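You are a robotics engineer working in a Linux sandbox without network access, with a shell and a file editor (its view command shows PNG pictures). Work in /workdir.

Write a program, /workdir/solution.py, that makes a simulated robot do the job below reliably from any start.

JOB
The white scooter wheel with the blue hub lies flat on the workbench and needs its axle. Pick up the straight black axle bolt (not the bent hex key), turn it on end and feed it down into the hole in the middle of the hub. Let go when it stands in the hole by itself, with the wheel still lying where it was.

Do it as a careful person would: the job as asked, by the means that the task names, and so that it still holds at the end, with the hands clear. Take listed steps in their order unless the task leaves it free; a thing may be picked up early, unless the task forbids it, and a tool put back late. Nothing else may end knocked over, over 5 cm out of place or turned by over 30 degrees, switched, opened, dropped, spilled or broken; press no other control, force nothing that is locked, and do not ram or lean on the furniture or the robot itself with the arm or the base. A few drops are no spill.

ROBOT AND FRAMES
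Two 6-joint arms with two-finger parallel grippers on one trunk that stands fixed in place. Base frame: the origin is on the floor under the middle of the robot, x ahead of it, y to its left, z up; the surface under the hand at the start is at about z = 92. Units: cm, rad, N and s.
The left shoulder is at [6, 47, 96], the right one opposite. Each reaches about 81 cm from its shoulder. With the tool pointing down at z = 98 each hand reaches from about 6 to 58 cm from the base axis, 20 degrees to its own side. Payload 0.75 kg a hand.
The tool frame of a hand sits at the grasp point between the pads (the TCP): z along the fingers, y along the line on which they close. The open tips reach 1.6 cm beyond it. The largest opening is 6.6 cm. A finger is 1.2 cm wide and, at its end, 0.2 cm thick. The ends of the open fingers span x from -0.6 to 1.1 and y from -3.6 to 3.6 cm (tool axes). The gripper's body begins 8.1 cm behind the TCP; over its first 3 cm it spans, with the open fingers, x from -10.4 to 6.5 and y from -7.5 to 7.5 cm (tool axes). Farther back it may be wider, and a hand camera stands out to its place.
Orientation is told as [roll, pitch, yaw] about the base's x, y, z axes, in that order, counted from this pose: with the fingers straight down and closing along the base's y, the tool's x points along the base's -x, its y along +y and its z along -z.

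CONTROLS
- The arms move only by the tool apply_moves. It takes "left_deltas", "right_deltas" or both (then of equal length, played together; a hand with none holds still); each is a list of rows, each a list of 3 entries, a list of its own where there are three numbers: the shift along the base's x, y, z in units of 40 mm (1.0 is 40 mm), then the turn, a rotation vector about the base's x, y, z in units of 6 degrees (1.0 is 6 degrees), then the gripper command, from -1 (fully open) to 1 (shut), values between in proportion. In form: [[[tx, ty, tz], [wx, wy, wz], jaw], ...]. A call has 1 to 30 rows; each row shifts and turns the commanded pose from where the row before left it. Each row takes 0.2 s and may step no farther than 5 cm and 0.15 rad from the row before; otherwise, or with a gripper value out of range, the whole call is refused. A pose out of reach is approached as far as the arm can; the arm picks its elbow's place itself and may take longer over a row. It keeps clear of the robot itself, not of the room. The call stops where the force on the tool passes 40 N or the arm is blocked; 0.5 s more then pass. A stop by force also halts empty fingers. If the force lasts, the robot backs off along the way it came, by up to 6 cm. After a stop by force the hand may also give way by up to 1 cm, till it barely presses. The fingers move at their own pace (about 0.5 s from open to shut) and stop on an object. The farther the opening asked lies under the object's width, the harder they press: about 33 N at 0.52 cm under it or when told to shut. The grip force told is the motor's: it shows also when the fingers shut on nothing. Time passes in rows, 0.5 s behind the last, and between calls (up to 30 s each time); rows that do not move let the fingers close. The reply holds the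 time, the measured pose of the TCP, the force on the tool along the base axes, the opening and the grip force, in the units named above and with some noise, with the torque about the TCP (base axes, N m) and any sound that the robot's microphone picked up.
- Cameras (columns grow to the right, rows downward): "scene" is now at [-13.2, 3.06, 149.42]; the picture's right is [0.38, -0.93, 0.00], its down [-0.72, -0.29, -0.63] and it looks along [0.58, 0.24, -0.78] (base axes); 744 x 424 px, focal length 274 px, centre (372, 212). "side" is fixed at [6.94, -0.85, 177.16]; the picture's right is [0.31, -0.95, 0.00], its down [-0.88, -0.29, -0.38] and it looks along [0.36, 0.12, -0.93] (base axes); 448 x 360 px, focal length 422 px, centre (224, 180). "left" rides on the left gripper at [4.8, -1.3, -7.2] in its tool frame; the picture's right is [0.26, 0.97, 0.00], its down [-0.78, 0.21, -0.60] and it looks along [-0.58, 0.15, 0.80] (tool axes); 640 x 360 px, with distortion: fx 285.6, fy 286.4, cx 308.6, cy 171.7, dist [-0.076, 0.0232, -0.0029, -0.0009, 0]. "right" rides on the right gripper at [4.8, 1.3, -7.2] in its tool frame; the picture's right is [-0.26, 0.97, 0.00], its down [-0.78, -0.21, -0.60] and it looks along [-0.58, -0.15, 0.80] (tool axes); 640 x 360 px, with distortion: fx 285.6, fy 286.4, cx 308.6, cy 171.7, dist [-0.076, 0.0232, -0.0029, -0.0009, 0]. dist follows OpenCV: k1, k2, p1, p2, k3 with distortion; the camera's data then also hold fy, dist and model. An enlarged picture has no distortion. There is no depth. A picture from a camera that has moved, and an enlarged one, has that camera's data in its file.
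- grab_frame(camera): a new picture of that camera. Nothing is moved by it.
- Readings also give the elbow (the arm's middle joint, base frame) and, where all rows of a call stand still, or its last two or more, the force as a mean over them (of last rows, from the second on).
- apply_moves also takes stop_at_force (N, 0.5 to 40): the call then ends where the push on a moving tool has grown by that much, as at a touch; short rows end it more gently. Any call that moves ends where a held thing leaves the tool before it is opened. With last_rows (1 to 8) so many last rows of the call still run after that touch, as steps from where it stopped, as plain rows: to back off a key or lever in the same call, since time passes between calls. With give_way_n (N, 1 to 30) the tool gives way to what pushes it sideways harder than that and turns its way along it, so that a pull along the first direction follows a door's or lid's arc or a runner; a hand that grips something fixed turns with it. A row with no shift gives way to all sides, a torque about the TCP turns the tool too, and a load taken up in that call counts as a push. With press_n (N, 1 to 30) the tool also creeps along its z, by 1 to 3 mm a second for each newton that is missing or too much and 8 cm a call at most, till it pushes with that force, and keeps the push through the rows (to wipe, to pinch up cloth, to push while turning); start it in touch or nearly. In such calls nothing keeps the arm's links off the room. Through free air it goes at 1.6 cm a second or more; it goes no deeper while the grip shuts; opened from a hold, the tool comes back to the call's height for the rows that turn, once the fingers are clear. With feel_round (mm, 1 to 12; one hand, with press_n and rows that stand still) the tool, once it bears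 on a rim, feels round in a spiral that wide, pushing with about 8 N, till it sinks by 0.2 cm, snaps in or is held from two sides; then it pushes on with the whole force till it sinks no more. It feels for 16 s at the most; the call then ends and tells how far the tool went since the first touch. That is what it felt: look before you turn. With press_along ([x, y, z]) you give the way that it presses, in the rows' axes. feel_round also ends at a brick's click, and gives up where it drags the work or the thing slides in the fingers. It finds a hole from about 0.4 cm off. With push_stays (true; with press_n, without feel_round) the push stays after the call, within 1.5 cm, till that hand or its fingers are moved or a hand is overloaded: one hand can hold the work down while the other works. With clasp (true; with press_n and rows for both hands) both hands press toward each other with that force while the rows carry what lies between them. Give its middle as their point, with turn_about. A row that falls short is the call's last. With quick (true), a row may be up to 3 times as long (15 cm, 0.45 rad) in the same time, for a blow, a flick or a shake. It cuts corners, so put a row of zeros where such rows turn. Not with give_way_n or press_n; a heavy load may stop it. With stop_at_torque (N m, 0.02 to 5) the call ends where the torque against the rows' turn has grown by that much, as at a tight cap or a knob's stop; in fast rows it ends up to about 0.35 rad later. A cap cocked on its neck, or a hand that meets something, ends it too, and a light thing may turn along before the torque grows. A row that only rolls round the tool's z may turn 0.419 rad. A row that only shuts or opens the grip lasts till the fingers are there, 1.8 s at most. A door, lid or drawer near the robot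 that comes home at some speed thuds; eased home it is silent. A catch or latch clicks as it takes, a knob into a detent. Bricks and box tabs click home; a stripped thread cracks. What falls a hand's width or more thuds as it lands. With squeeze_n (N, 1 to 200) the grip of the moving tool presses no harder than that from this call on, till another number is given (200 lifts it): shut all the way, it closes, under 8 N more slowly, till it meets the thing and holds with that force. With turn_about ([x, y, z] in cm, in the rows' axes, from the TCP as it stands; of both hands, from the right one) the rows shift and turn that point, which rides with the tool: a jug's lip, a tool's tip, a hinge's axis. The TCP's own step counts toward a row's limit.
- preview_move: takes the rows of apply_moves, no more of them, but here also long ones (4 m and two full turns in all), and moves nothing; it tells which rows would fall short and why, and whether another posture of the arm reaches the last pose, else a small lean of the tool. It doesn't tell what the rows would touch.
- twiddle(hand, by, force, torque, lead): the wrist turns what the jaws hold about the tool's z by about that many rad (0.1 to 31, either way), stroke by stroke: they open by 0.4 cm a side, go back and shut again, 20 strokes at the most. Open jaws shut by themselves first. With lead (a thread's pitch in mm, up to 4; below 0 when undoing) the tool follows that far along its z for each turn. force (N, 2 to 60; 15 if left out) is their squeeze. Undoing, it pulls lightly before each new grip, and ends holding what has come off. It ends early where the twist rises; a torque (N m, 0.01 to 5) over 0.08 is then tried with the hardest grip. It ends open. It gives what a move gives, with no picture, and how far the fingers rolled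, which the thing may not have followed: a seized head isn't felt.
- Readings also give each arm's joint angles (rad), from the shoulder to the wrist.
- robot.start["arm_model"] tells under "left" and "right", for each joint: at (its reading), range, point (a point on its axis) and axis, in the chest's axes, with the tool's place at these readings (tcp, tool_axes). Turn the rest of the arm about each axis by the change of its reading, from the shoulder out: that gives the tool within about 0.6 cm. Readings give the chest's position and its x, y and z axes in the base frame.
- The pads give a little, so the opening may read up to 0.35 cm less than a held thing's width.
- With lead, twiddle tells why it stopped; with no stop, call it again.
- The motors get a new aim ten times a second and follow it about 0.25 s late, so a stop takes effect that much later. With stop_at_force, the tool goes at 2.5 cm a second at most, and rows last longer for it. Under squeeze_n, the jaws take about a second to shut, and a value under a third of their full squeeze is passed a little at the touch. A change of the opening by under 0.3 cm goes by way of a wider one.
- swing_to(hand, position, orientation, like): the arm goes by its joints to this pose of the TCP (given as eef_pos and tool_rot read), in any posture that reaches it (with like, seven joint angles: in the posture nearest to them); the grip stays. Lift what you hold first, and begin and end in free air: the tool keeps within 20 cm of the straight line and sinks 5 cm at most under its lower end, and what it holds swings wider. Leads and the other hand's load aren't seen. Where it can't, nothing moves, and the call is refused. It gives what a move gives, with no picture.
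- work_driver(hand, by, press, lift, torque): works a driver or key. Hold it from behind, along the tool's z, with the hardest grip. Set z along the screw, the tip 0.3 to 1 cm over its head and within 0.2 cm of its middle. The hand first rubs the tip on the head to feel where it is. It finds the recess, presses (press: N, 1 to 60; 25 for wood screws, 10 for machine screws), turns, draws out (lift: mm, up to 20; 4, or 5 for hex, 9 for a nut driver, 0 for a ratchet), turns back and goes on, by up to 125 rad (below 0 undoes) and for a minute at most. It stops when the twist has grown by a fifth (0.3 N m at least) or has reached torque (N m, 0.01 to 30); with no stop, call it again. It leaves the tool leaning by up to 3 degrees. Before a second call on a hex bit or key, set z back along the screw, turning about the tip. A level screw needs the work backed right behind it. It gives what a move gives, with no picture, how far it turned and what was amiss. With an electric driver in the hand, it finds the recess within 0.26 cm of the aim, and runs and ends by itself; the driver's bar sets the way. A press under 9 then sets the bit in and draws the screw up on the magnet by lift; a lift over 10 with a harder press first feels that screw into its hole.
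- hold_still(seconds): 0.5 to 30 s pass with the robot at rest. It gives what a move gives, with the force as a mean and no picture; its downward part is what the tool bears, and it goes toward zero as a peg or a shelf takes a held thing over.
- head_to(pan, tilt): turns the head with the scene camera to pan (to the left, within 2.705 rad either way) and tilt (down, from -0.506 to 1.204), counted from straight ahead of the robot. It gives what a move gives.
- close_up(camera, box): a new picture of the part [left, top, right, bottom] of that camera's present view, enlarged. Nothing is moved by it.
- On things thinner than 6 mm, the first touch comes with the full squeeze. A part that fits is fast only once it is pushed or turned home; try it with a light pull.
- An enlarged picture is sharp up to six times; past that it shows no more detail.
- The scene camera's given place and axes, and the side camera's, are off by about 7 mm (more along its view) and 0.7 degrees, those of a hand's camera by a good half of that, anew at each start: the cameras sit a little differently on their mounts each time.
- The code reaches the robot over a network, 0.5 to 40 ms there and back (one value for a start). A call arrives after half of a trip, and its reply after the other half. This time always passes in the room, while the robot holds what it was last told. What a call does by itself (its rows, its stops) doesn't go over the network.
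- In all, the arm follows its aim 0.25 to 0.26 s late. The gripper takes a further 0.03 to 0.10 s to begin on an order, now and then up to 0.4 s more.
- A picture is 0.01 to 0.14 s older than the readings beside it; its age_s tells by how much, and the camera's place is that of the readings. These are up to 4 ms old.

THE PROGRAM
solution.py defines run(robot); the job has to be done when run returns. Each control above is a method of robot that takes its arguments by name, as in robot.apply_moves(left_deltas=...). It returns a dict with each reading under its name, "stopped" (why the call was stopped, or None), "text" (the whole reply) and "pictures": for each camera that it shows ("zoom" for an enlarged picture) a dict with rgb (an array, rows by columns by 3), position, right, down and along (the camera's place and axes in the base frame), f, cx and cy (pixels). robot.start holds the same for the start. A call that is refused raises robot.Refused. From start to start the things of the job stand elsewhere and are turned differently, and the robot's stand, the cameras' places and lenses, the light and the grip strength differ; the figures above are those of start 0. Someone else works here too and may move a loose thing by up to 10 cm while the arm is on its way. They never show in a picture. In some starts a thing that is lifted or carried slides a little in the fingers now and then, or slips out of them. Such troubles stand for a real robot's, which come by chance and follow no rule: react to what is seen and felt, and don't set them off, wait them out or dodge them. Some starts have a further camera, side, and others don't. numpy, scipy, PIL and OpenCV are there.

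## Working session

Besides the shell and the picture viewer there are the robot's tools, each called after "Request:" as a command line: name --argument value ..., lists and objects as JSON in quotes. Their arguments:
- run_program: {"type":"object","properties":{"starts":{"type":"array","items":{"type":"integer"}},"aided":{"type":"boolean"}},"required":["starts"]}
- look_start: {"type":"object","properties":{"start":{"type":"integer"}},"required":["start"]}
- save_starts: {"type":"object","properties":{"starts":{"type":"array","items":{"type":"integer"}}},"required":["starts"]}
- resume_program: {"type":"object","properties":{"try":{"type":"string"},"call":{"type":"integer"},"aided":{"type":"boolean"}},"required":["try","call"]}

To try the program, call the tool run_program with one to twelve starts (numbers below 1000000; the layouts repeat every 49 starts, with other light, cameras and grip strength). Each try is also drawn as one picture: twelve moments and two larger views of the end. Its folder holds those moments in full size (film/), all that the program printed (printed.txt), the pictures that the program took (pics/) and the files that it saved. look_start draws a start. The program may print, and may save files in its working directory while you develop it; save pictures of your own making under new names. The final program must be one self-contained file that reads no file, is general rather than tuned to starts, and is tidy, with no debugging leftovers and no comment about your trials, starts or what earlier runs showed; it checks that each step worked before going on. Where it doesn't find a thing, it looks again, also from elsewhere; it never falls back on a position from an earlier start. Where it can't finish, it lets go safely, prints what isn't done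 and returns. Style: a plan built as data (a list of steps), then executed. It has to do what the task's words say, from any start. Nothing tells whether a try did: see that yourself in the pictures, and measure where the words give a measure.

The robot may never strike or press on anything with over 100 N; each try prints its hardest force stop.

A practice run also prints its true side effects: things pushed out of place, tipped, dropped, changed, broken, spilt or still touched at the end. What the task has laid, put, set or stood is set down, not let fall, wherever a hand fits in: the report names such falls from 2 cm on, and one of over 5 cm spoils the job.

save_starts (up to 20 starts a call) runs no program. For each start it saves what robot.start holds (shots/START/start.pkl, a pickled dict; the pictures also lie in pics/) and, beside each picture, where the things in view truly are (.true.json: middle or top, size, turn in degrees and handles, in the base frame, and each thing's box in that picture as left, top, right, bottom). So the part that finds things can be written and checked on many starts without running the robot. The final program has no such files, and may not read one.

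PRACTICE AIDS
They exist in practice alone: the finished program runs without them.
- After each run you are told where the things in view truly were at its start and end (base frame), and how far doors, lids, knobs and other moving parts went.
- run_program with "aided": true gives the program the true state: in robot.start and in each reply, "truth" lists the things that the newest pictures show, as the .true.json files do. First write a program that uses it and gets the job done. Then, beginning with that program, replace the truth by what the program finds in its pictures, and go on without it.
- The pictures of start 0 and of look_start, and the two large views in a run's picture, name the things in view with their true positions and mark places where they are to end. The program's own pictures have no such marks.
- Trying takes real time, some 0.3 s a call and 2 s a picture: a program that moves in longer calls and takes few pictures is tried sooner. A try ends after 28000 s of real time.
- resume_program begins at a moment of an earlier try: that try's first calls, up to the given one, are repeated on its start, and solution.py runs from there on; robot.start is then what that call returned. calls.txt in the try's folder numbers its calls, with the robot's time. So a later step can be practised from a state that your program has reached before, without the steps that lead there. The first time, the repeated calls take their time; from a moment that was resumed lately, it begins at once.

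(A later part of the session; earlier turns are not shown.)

Request:
run_program --starts '[256,257,258,259,260,261,262,263,264,265,266,267]' --aided false

```text
start 256: the program ran to its end; ended at 117 s after 87 calls; force stops 0; side effects: none; picture: runs/039_start256/film.png
truly, at the start (base frame, cm): black axle bolt middle [46.2, -29.8, 92.6], turned 61.0 degrees; white scooter wheel middle [50.0, -3.0, 93.2], turned -90.0 degrees; ultrasonic bath power button middle [53.7, 55.5, 94.6], slid to -0.0 (shut 0.0, open 0.2); ultrasonic bath timer knob middle [53.1, 61.6, 95.2], turned to 0.0 degrees (shut 0.0, open 270.0); sponge middle [56.0, -42.0, 93.6]; sanding block middle [60.0, -28.0, 93.5], turned -5.0 degrees; 5 mm hex key middle [57.0, -13.0, 92.2], turned -80.0 degrees; parts scale tare button middle [55.4, 35.5, 93.9], slid to -0.0 (shut 0.0, open 0.2); bath lid middle [62.7, 65.0, 111.6], turned -90.0 degrees; red wheel bearing middle [56.5, 27.5, 92.3], turned -90.0 degrees; ultrasonic bath middle [62.7, 65.0, 101.0], turned -90.0 degrees; parts scale middle [64.0, 41.0, 92.9], turned -90.0 degrees; red wheel bearing middle [56.5, 23.9, 92.3], turned -90.0 degrees; red wheel bearing middle [56.5, 20.3, 92.3], turned -90.0 degrees
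truly, at the end (base frame, cm): black axle bolt middle [49.8, -3.0, 95.4], turned -125.0 degrees; white scooter wheel middle [50.0, -3.0, 93.2], turned -90.0 degrees; parts scale tare button middle [55.4, 35.5, 93.9], slid to -0.0 (shut 0.0, open 0.2); sponge middle [56.0, -42.0, 93.6]; red wheel bearing middle [56.5, 27.5, 92.3], turned -90.0 degrees; red wheel bearing middle [56.5, 23.9, 92.3], turned -90.0 degrees; sanding block middle [60.0, -28.0, 93.5], turned -5.0 degrees; red wheel bearing middle [56.5, 20.3, 92.3], turned -90.0 degrees; bath lid middle [62.7, 65.0, 111.6], turned -90.0 degrees; parts scale middle [64.0, 41.0, 92.9], turned -90.0 degrees
truly, parts that move: ultrasonic bath power button slides from 0 (shut) to 2 (open) mm: -0 at the start, -0 to -0 on the way, -0 at the end; ultrasonic bath timer knob turns from 0 (shut) to 270 (open) degrees: 0 at the start, 0 to 0 on the way, 0 at the end; parts scale tare button slides from 0 (shut) to 2 (open) mm: -0 at the start, -0 to -0 on the way, -0 at the end; roller drum turns from 0 (shut) to 360 (open) degrees: -0.2 at the start, -0.2 to -0.2 on the way, -0.2 at the end
Setback: the bolt is not between the fingers.
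Done: the bolt stands in the hub by itself.

start 257: the program ran to its end; ended at 78 s after 60 calls; force stops 0; side effects: none; picture: runs/039_start257/film.png
truly, at the start (base frame, cm): black axle bolt middle [31.8, -9.7, 92.6], turned 177.0 degrees; white scooter wheel middle [50.0, 7.0, 93.2], turned -90.0 degrees; 5 mm hex key middle [57.0, -3.0, 92.2], turned -80.0 degrees; sanding block middle [60.0, -18.0, 93.5], turned -5.0 degrees; sponge middle [56.0, -32.0, 93.6]; red wheel bearing middle [56.5, 30.3, 92.3], turned -90.0 degrees; red wheel bearing middle [56.5, 33.9, 92.3], turned -90.0 degrees
truly, at the end (base frame, cm): black axle bolt middle [49.9, 6.9, 95.4], turned -111.0 degrees; white scooter wheel middle [50.0, 7.0, 93.2], turned -90.0 degrees; parts scale tare button middle [55.4, 45.5, 93.9], slid to -0.0 (shut 0.0, open 0.2); red wheel bearing middle [56.5, 37.5, 92.3], turned -90.0 degrees; sponge middle [56.0, -32.0, 93.6]; red wheel bearing middle [56.5, 33.9, 92.3], turned -90.0 degrees; red wheel bearing middle [56.5, 30.3, 92.3], turned -90.0 degrees; heat gun switch middle [62.6, -55.2, 97.2], slid to -0.0 (shut 0.0, open 1.4)
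truly, parts that move: heat gun switch slides from 0 (shut) to 14 (open) mm: -0 at the start, -0 to -0 on the way, -0 at the end; parts scale tare button slides from 0 (shut) to 2 (open) mm: -0 at the start, -0 to -0 on the way, -0 at the end; roller drum turns from 0 (shut) to 360 (open) degrees: -0.2 at the start, -0.2 to -0.2 on the way, -0.2 at the end
Done: the bolt stands in the hub by itself.

start 258: the program ran to its end; ended at 137 s after 105 calls; force stops 0; side effects: none; picture: runs/039_start258/film.png
truly, at the start (base frame, cm): black axle bolt middle [39.6, 0.0, 92.6], turned -140.0 degrees; white scooter wheel middle [50.0, 17.0, 93.2], turned -90.0 degrees; 5 mm hex key middle [57.0, 7.0, 92.2], turned -80.0 degrees; heat gun switch middle [62.6, -45.2, 97.2], slid to -0.0 (shut 0.0, open 1.4); red wheel bearing middle [56.5, 40.3, 92.3], turned -90.0 degrees; red wheel bearing middle [56.5, 43.9, 92.3], turned -90.0 degrees; heat gun middle [63.8, -38.5, 95.1], turned -90.0 degrees; sponge middle [56.0, -22.0, 93.6]; red wheel bearing middle [56.5, 47.5, 92.3], turned -90.0 degrees; heat gun cord middle [64.6, -62.2, 93.0]
truly, at the end (base frame, cm): black axle bolt middle [49.8, 17.2, 95.4], turned 146.0 degrees; white scooter wheel middle [50.0, 17.0, 93.2], turned -90.0 degrees; red wheel bearing middle [56.5, 40.3, 92.3], turned -90.0 degrees; red wheel bearing middle [56.5, 43.9, 92.3], turned -90.0 degrees; red wheel bearing middle [56.5, 47.5, 92.3], turned -90.0 degrees; parts scale tare button middle [55.4, 55.5, 93.9], slid to -0.0 (shut 0.0, open 0.2); heat gun switch middle [62.6, -45.2, 97.2], slid to -0.0 (shut 0.0, open 1.4); sponge middle [56.0, -22.0, 93.6]
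truly, parts that move: heat gun switch slides from 0 (shut) to 14 (open) mm: -0 at the start, -0 to -0 on the way, -0 at the end; roller drum turns from 0 (shut) to 360 (open) degrees: -0.2 at the start, -0.2 to -0.2 on the way, -0.2 at the end; parts scale tare button slides from 0 (shut) to 2 (open) mm: -0 at the start, -0 to -0 on the way, -0 at the end
Done: the bolt stands in the hub by itself.

start 259: the program ran to its end; ended at 154 s after 123 calls; force stops 0; side effects: none; picture: runs/039_start259/film.png
truly, at the start (base frame, cm): black axle bolt middle [48.3, -28.0, 92.6], turned -139.0 degrees; white scooter wheel middle [50.0, -3.0, 93.2], turned -90.0 degrees; ultrasonic bath power button middle [53.7, 55.5, 94.6], slid to -0.0 (shut 0.0, open 0.2); ultrasonic bath timer knob middle [53.1, 61.6, 95.2], turned to 0.0 degrees (shut 0.0, open 270.0); parts scale tare button middle [55.4, 35.5, 93.9], slid to -0.0 (shut 0.0, open 0.2); bath lid middle [62.7, 65.0, 111.6], turned -90.0 degrees; red wheel bearing middle [56.5, 27.5, 92.3], turned -90.0 degrees; ultrasonic bath middle [62.7, 65.0, 101.0], turned -90.0 degrees; parts scale middle [64.0, 41.0, 92.9], turned -90.0 degrees; red wheel bearing middle [56.5, 23.9, 92.3], turned -90.0 degrees; red wheel bearing middle [56.5, 20.3, 92.3], turned -90.0 degrees
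truly, at the end (base frame, cm): black axle bolt middle [49.9, -3.1, 95.4], turned -51.0 degrees; white scooter wheel middle [50.0, -3.0, 93.2], turned -90.0 degrees; parts scale tare button middle [55.4, 35.5, 93.9], slid to -0.0 (shut 0.0, open 0.2); sponge middle [56.0, -42.0, 93.6]; red wheel bearing middle [56.5, 27.5, 92.3], turned -90.0 degrees; red wheel bearing middle [56.5, 23.9, 92.3], turned -90.0 degrees; sanding block middle [60.0, -28.0, 93.5], turned -5.0 degrees; red wheel bearing middle [56.5, 20.3, 92.3], turned -90.0 degrees
truly, parts that move: ultrasonic bath power button slides from 0 (shut) to 2 (open) mm: -0 at the start, -0 to -0 on the way, -0 at the end; ultrasonic bath timer knob turns from 0 (shut) to 270 (open) degrees: 0 at the start, 0 to 0 on the way, 0 at the end; parts scale tare button slides from 0 (shut) to 2 (open) mm: -0 at the start, -0 to -0 on the way, -0 at the end; heat gun switch slides from 0 (shut) to 14 (open) mm: -0 at the start, -0 to -0 on the way, -0 at the end; roller drum turns from 0 (shut) to 360 (open) degrees: -0.2 at the start, -0.2 to -0.2 on the way, -0.2 at the end
Setback: the bolt is not between the fingers.
Done: the bolt stands in the hub by itself.

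start 260: the program ran to its end; ended at 120 s after 93 calls; force stops 0; side effects: none; picture: runs/039_start260/film.png
truly, at the start (base frame, cm): black axle bolt middle [47.6, -19.6, 92.6], turned 167.0 degrees; white scooter wheel middle [50.0, -3.0, 93.2], turned -90.0 degrees; sponge middle [56.0, -42.0, 93.6]; sanding block middle [60.0, -28.0, 93.5], turned -5.0 degrees; 5 mm hex key middle [57.0, -13.0, 92.2], turned -80.0 degrees; red wheel bearing middle [56.5, 20.3, 92.3], turned -90.0 degrees; red wheel bearing middle [56.5, 23.9, 92.3], turned -90.0 degrees; red wheel bearing middle [56.5, 27.5, 92.3], turned -90.0 degrees
truly, at the end (base frame, cm): black axle bolt middle [50.0, -3.1, 95.4], turned -64.0 degrees; white scooter wheel middle [50.0, -3.0, 93.2], turned -90.0 degrees; sponge middle [56.0, -42.0, 93.6]; red wheel bearing middle [56.5, 27.5, 92.3], turned -90.0 degrees; red wheel bearing middle [56.5, 23.9, 92.3], turned -90.0 degrees; sanding block middle [60.0, -28.0, 93.5], turned -5.0 degrees; red wheel bearing middle [56.5, 20.3, 92.3], turned -90.0 degrees; bath lid middle [62.7, 65.0, 111.6], turned -90.0 degrees; parts scale middle [64.0, 41.0, 92.9], turned -90.0 degrees
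truly, parts that move: ultrasonic bath timer knob turns from 0 (shut) to 270 (open) degrees: 0 at the start, 0 to 0 on the way, 0 at the end; parts scale tare button slides from 0 (shut) to 2 (open) mm: -0 at the start, -0 to -0 on the way, -0 at the end; roller drum turns from 0 (shut) to 360 (open) degrees: -0.2 at the start, -0.2 to -0.2 on the way, -0.2 at the end
Done: the bolt stands in the hub by itself.

start 261: the program ran to its end; ended at 104 s after 69 calls; force stops 0; side effects: none; picture: runs/039_start261/film.png
truly, at the start (base frame, cm): black axle bolt middle [39.4, 8.1, 92.6], turned -149.0 degrees; white scooter wheel middle [50.0, 7.0, 93.2], turned -90.0 degrees; 5 mm hex key middle [57.0, -3.0, 92.2], turned -80.0 degrees; red wheel bearing middle [56.5, 30.3, 92.3], turned -90.0 degrees; red wheel bearing middle [56.5, 33.9, 92.3], turned -90.0 degrees; red wheel bearing middle [56.5, 37.5, 92.3], turned -90.0 degrees; sanding block middle [60.0, -18.0, 93.5], turned -5.0 degrees; parts scale tare button middle [55.4, 45.5, 93.9], slid to -0.0 (shut 0.0, open 0.2); sponge middle [56.0, -32.0, 93.6]
truly, at the end (base frame, cm): black axle bolt middle [50.0, 7.2, 95.4], turned 74.0 degrees; white scooter wheel middle [50.0, 7.0, 93.2], turned -90.0 degrees; parts scale tare button middle [55.4, 45.5, 93.9], slid to -0.0 (shut 0.0, open 0.2); sponge middle [56.0, -32.0, 93.6]; red wheel bearing middle [56.5, 37.5, 92.3], turned -90.0 degrees; red wheel bearing middle [56.5, 33.9, 92.3], turned -90.0 degrees; red wheel bearing middle [56.5, 30.3, 92.3], turned -90.0 degrees; ultrasonic bath power button middle [53.7, 65.5, 94.6], slid to -0.0 (shut 0.0, open 0.2); heat gun switch middle [62.6, -55.2, 97.2], slid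 to -0.0 (shut 0.0, open 1.4)
truly, parts that move: parts scale tare button slides from 0 (shut) to 2 (open) mm: -0 at the start, -0 to -0 on the way, -0 at the end; ultrasonic bath power button slides from 0 (shut) to 2 (open) mm: -0 at the start, -0 to -0 on the way, -0 at the end; heat gun switch slides from 0 (shut) to 14 (open) mm: -0 at the start, -0 to -0 on the way, -0 at the end; roller drum turns from 0 (shut) to 360 (open) degrees: -0.2 at the start, -0.2 to -0.2 on the way, -0.2 at the end
Setback: the bolt is not where it was.
Done: the bolt stands in the hub by itself.

start 262: the program ran to its end; ended at 131 s after 103 calls; force stops 0; side effects: none; picture: runs/039_start262/film.png
truly, at the start (base frame, cm): black axle bolt middle [44.1, -5.8, 92.6], turned 30.0 degrees; white scooter wheel middle [50.0, 17.0, 93.2], turned -90.0 degrees; 5 mm hex key middle [57.0, 7.0, 92.2], turned -80.0 degrees; sponge middle [56.0, -22.0, 93.6]; sanding block middle [60.0, -8.0, 93.5], turned -5.0 degrees
truly, at the end (base frame, cm): black axle bolt middle [49.9, 17.2, 95.4], turned 109.0 degrees; white scooter wheel middle [50.0, 17.0, 93.2], turned -90.0 degrees; red wheel bearing middle [56.5, 40.3, 92.3], turned -90.0 degrees; red wheel bearing middle [56.5, 43.9, 92.3], turned -90.0 degrees; red wheel bearing middle [56.5, 47.5, 92.3], turned -90.0 degrees; parts scale tare button middle [55.4, 55.5, 93.9], slid to -0.0 (shut 0.0, open 0.2); heat gun switch middle [62.6, -45.2, 97.2], slid to -0.0 (shut 0.0, open 1.4); sponge middle [56.0, -22.0, 93.6]
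truly, parts that move: heat gun switch slides from 0 (shut) to 14 (open) mm: -0 at the start, -0 to -0 on the way, -0 at the end; roller drum turns from 0 (shut) to 360 (open) degrees: -0.2 at the start, -0.2 to -0.2 on the way, -0.2 at the end; parts scale tare button slides from 0 (shut) to 2 (open) mm: -0 at the start, -0 to -0 on the way, -0 at the end
Done: the bolt stands in the hub by itself.

start 263: the program ran to its end; ended at 142 s after 96 calls; force stops 0; side effects: none; picture: runs/039_start263/film.png
truly, at the start (base frame, cm): black axle bolt middle [42.7, -2.2, 92.6], turned -177.0 degrees; white scooter wheel middle [55.0, 12.0, 93.2], turned -90.0 degrees; 5 mm hex key middle [62.0, 2.0, 92.2], turned -80.0 degrees; red wheel bearing middle [61.5, 35.3, 92.3], turned -90.0 degrees; sanding block middle [65.0, -13.0, 93.5], turned -5.0 degrees; red wheel bearing middle [61.5, 38.9, 92.3], turned -90.0 degrees; sponge middle [61.0, -27.0, 93.6]; red wheel bearing middle [61.5, 42.5, 92.3], turned -90.0 degrees
truly, at the end (base frame, cm): black axle bolt middle [54.9, 12.1, 95.4], turned 164.0 degrees; white scooter wheel middle [55.0, 12.0, 93.2], turned -90.0 degrees; parts scale tare button middle [60.4, 50.5, 93.9], slid to -0.0 (shut 0.0, open 0.2); red wheel bearing middle [61.5, 38.9, 92.3], turned -90.0 degrees; red wheel bearing middle [61.5, 42.5, 92.3], turned -90.0 degrees; red wheel bearing middle [61.5, 35.3, 92.3], turned -90.0 degrees; sponge middle [61.0, -27.0, 93.6]
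truly, parts that move: parts scale tare button slides from 0 (shut) to 2 (open) mm: -0 at the start, -0 to -0 on the way, -0 at the end; roller drum turns from 0 (shut) to 360 (open) degrees: -0.2 at the start, -0.2 to -0.2 on the way, -0.2 at the end
Done: the bolt stands in the hub by itself.

start 264: the program ran to its end; ended at 104 s after 72 calls; force stops 0; side effects: none; picture: runs/039_start264/film.png
truly, at the start (base frame, cm): black axle bolt middle [47.4, -23.3, 92.6], turned -75.0 degrees; white scooter wheel middle [55.0, 2.0, 93.2], turned -90.0 degrees; sponge middle [61.0, -37.0, 93.6]; sanding block middle [65.0, -23.0, 93.5], turned -5.0 degrees; 5 mm hex key middle [62.0, -8.0, 92.2], turned -80.0 degrees; red wheel bearing middle [61.5, 25.3, 92.3], turned -90.0 degrees
truly, at the end (base frame, cm): black axle bolt middle [54.9, 1.8, 95.4], turned -143.0 degrees; white scooter wheel middle [55.0, 2.0, 93.2], turned -90.0 degrees; sponge middle [61.0, -37.0, 93.6]; red wheel bearing middle [61.5, 32.5, 92.3], turned -90.0 degrees; red wheel bearing middle [61.5, 28.9, 92.3], turned -90.0 degrees
truly, parts that move: ultrasonic bath power button slides from 0 (shut) to 2 (open) mm: -0 at the start, -0 to -0 on the way, -0 at the end; parts scale tare button slides from 0 (shut) to 2 (open) mm: -0 at the start, -0 to -0 on the way, -0 at the end; roller drum turns from 0 (shut) to 360 (open) degrees: -0.2 at the start, -0.2 to -0.2 on the way, -0.2 at the end
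Setback: the bolt is not where it was.
Done: the bolt stands in the hub by itself.

start 265: the program ran to its end; ended at 86 s after 63 calls; force stops 0; side effects: none; picture: runs/039_start265/film.png
truly, at the start (base frame, cm): black axle bolt middle [40.4, -1.8, 92.6], turned 111.0 degrees; white scooter wheel middle [50.0, 7.0, 93.2], turned -90.0 degrees; 5 mm hex key middle [57.0, -3.0, 92.2], turned -80.0 degrees; sanding block middle [60.0, -18.0, 93.5], turned -5.0 degrees; sponge middle [56.0, -32.0, 93.6]; red wheel bearing middle [56.5, 30.3, 92.3], turned -90.0 degrees; red wheel bearing middle [56.5, 33.9, 92.3], turned -90.0 degrees
truly, at the end (base frame, cm): black axle bolt middle [49.8, 7.1, 95.4], turned -106.0 degrees; white scooter wheel middle [50.0, 7.0, 93.2], turned -90.0 degrees; parts scale tare button middle [55.4, 45.5, 93.9], slid to -0.0 (shut 0.0, open 0.2); sponge middle [56.0, -32.0, 93.6]; red wheel bearing middle [56.5, 37.5, 92.3], turned -90.0 degrees; red wheel bearing middle [56.5, 33.9, 92.3], turned -90.0 degrees; red wheel bearing middle [56.5, 30.3, 92.3], turned -90.0 degrees; heat gun switch middle [62.6, -55.2, 97.2], slid to -0.0 (shut 0.0, open 1.4)
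truly, parts that move: parts scale tare button slides from 0 (shut) to 2 (open) mm: -0 at the start, -0 to -0 on the way, -0 at the end; ultrasonic bath power button slides from 0 (shut) to 2 (open) mm: -0 at the start, -0 to -0 on the way, -0 at the end; roller drum turns from 0 (shut) to 360 (open) degrees: -0.2 at the start, -0.2 to -0.2 on the way, -0.2 at the end; heat gun switch slides from 0 (shut) to 14 (open) mm: -0 at the start, -0 to -0 on the way, -0 at the end
Done: the bolt stands in the hub by itself.

start 266: the program ran to its end; ended at 120 s after 85 calls; force stops 0; side effects: none; picture: runs/039_start266/film.png
truly, at the start (base frame, cm): black axle bolt middle [51.4, -10.7, 92.6], turned 79.0 degrees; white scooter wheel middle [50.0, 7.0, 93.2], turned -90.0 degrees; 5 mm hex key middle [57.0, -3.0, 92.2], turned -80.0 degrees; sanding block middle [60.0, -18.0, 93.5], turned -5.0 degrees; sponge middle [56.0, -32.0, 93.6]; red wheel bearing middle [56.5, 30.3, 92.3], turned -90.0 degrees; red wheel bearing middle [56.5, 33.9, 92.3], turned -90.0 degrees
truly, at the end (base frame, cm): black axle bolt middle [50.1, 6.9, 95.4], turned -77.0 degrees; white scooter wheel middle [50.0, 7.0, 93.2], turned -90.0 degrees; red wheel bearing middle [56.5, 37.5, 92.3], turned -90.0 degrees; sponge middle [56.0, -32.0, 93.6]; red wheel bearing middle [56.5, 33.9, 92.3], turned -90.0 degrees; red wheel bearing middle [56.5, 30.3, 92.3], turned -90.0 degrees; heat gun switch middle [62.6, -55.2, 97.2], slid to -0.0 (shut 0.0, open 1.4)
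truly, parts that move: parts scale tare button slides from 0 (shut) to 2 (open) mm: -0 at the start, -0 to -0 on the way, -0 at the end; heat gun switch slides from 0 (shut) to 14 (open) mm: -0 at the start, -0 to -0 on the way, -0 at the end; roller drum turns from 0 (shut) to 360 (open) degrees: -0.2 at the start, -0.2 to -0.2 on the way, -0.2 at the end
Setback: the bolt is not between the fingers.
Done: the bolt stands in the hub by itself.

start 267: the program ran to its end; ended at 140 s after 109 calls; force stops 0; side effects: none; picture: runs/039_start267/film.png
truly, at the start (base frame, cm): black axle bolt middle [36.8, -7.0, 92.6], turned -53.0 degrees; white scooter wheel middle [50.0, 7.0, 93.2], turned -90.0 degrees; 5 mm hex key middle [57.0, -3.0, 92.2], turned -80.0 degrees; sanding block middle [60.0, -18.0, 93.5], turned -5.0 degrees; red wheel bearing middle [56.5, 30.3, 92.3], turned -90.0 degrees; sponge middle [56.0, -32.0, 93.6]; red wheel bearing middle [56.5, 33.9, 92.3], turned -90.0 degrees; red wheel bearing middle [56.5, 37.5, 92.3], turned -90.0 degrees
truly, at the end (base frame, cm): black axle bolt middle [50.0, 7.0, 95.4], turned 129.0 degrees; white scooter wheel middle [50.0, 7.0, 93.2], turned -90.0 degrees; parts scale tare button middle [55.4, 45.5, 93.9], slid to -0.0 (shut 0.0, open 0.2); sponge middle [56.0, -32.0, 93.6]; red wheel bearing middle [56.5, 37.5, 92.3], turned -90.0 degrees; red wheel bearing middle [56.5, 33.9, 92.3], turned -90.0 degrees; red wheel bearing middle [56.5, 30.3, 92.3], turned -90.0 degrees; ultrasonic bath power button middle [53.7, 65.5, 94.6], slid to -0.0 (shut 0.0, open 0.2); heat gun switch middle [62.6, -55.2, 97.2], slid to -0.0 (shut 0.0, open 1.4)
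truly, parts that move: parts scale tare button slides from 0 (shut) to 2 (open) mm: -0 at the start, -0 to -0 on the way, -0 at the end; heat gun switch slides from 0 (shut) to 14 (open) mm: -0 at the start, -0 to -0 on the way, -0 at the end; roller drum turns from 0 (shut) to 360 (open) degrees: -0.2 at the start, -0.2 to -0.2 on the way, -0.2 at the end; ultrasonic bath power button slides from 0 (shut) to 2 (open) mm: -0 at the start, -0 to -0 on the way, -0 at the end
Done: the bolt stands in the hub by itself.
```

```bash
cd /workdir && python dev/t40.py 039; python - <<'E'
from PIL import Image, ImageDraw
import glob
rs=sorted(glob.glob('runs/038_*')+glob.glob('runs/039_*'))
W,H=250,200
sheet=Image.new('RGB',(W*6,H*4))
for i,r in enumerate(rs):
    z=sorted(glob.glob(r+'/pics/*_zoom.png'))[-1]
    im=Image.open(z).convert('RGB'); w,h=im.size
    c=im.crop((w//2-int(h*W/H/2),0,w//2+int(h*W/H/2),h)).resize((W,H))
    ImageDraw.Draw(c).text((4,4),r[-3:],fill=(255,255,0))
    sheet.paste(c,(W*(i%6),H*(i//6)))
sheet.save('/tmp/ends_038_039.png')
E
md5sum solution.py runs/039_start267/solution.py
```

```text
039_start256 tip [-0.16 -0.02  0.03] lean  0.9 az    79 [0.41 0.54]  ||  tip [-0.19  0.02 -0.08] lean  0.4 az    75 [0.7 0.7]
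039_start257 tip [-0.16 -0.02  0.11] lean  1.7 az   -20 [0.55 0.45]  ||  tip [-0.09 -0.07 -0.09] lean  0.5 az    20 [0.71 0.69]
039_start258 tip [ 0.06  0.03 -0.06] lean  2.2 az   120 [0.46 0.46]  ||  tip [-0.1   0.08 -0.03] lean  0.6 az    61 [0.7 0.7]
039_start259 tip [-0.15 -0.12 -0.01] lean  0.9 az    47 [0.42 0.51]  ||  tip [-0.11 -0.08 -0.04] lean  0.9 az   102 [0.65 0.65]
039_start260 tip [ 0.01  0.14 -0.05] lean  3.2 az   -89 [0.42 0.57]  ||  tip [-0.01 -0.01 -0.09] lean  0.2 az     1 [0.64 0.69]
039_start261 tip [-0.19 -0.03 -0.14] lean  3.8 az     3 [0.5  0.48]  ||  tip [-0.05  0.06 -0.08] lean  0.6 az    38 [0.71 0.67]
039_start262 tip [-0.15 -0.03  0.19] lean  3.4 az    21 [0.53 0.5 ]  ||  tip [-0.1   0.05 -0.04] lean  0.6 az    51 [0.73 0.7 ]
039_start263 tip [-0.08 -0.01  0.17] lean  0.9 az    34 [0.53 0.45]  ||  tip [-0.04 -0.01 -0.08] lean  0.7 az    77 [0.7  0.67]
039_start264 tip [-0.06 -0.09  0.09] lean  1.2 az     8 [0.48 0.45]  ||  tip [-0.05 -0.16 -0.07] lean  0.3 az    76 [0.69 0.71]
039_start265 tip [-0.21  0.06  0.06] lean  1.1 az     6 [0.49 0.46]  ||  tip [-0.14  0.1  -0.06] lean  0.5 az    85 [0.71 0.7 ]
039_start266 tip [ 0.01 -0.06  0.  ] lean  1.8 az     4 [0.47 0.51]  ||  tip [ 0.07 -0.04 -0.06] lean  0.4 az    57 [0.68 0.71]
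039_start267 tip [ 0.08 -0.09 -0.07] lean  0.6 az   102 [0.48 0.42]  ||  tip [ 0.08 -0.1  -0.03] lean  0.5 az    83 [0.65 0.7 ]
63c1153d3011cf2276d1fcbaa43e2cd6  solution.py
63c1153d3011cf2276d1fcbaa43e2cd6  runs/039_start267/solution.py
```

View /tmp/ends_038_039.png

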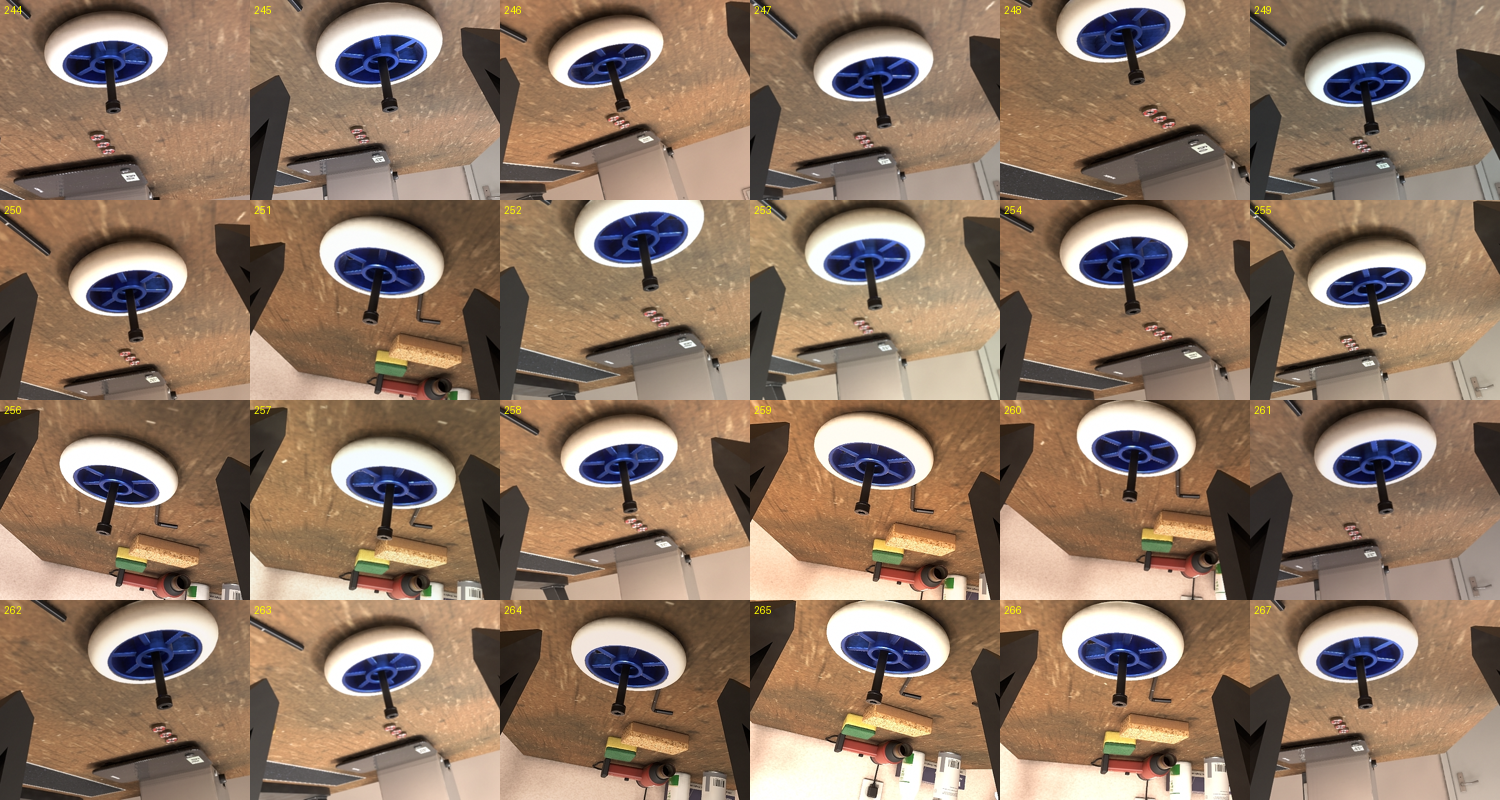

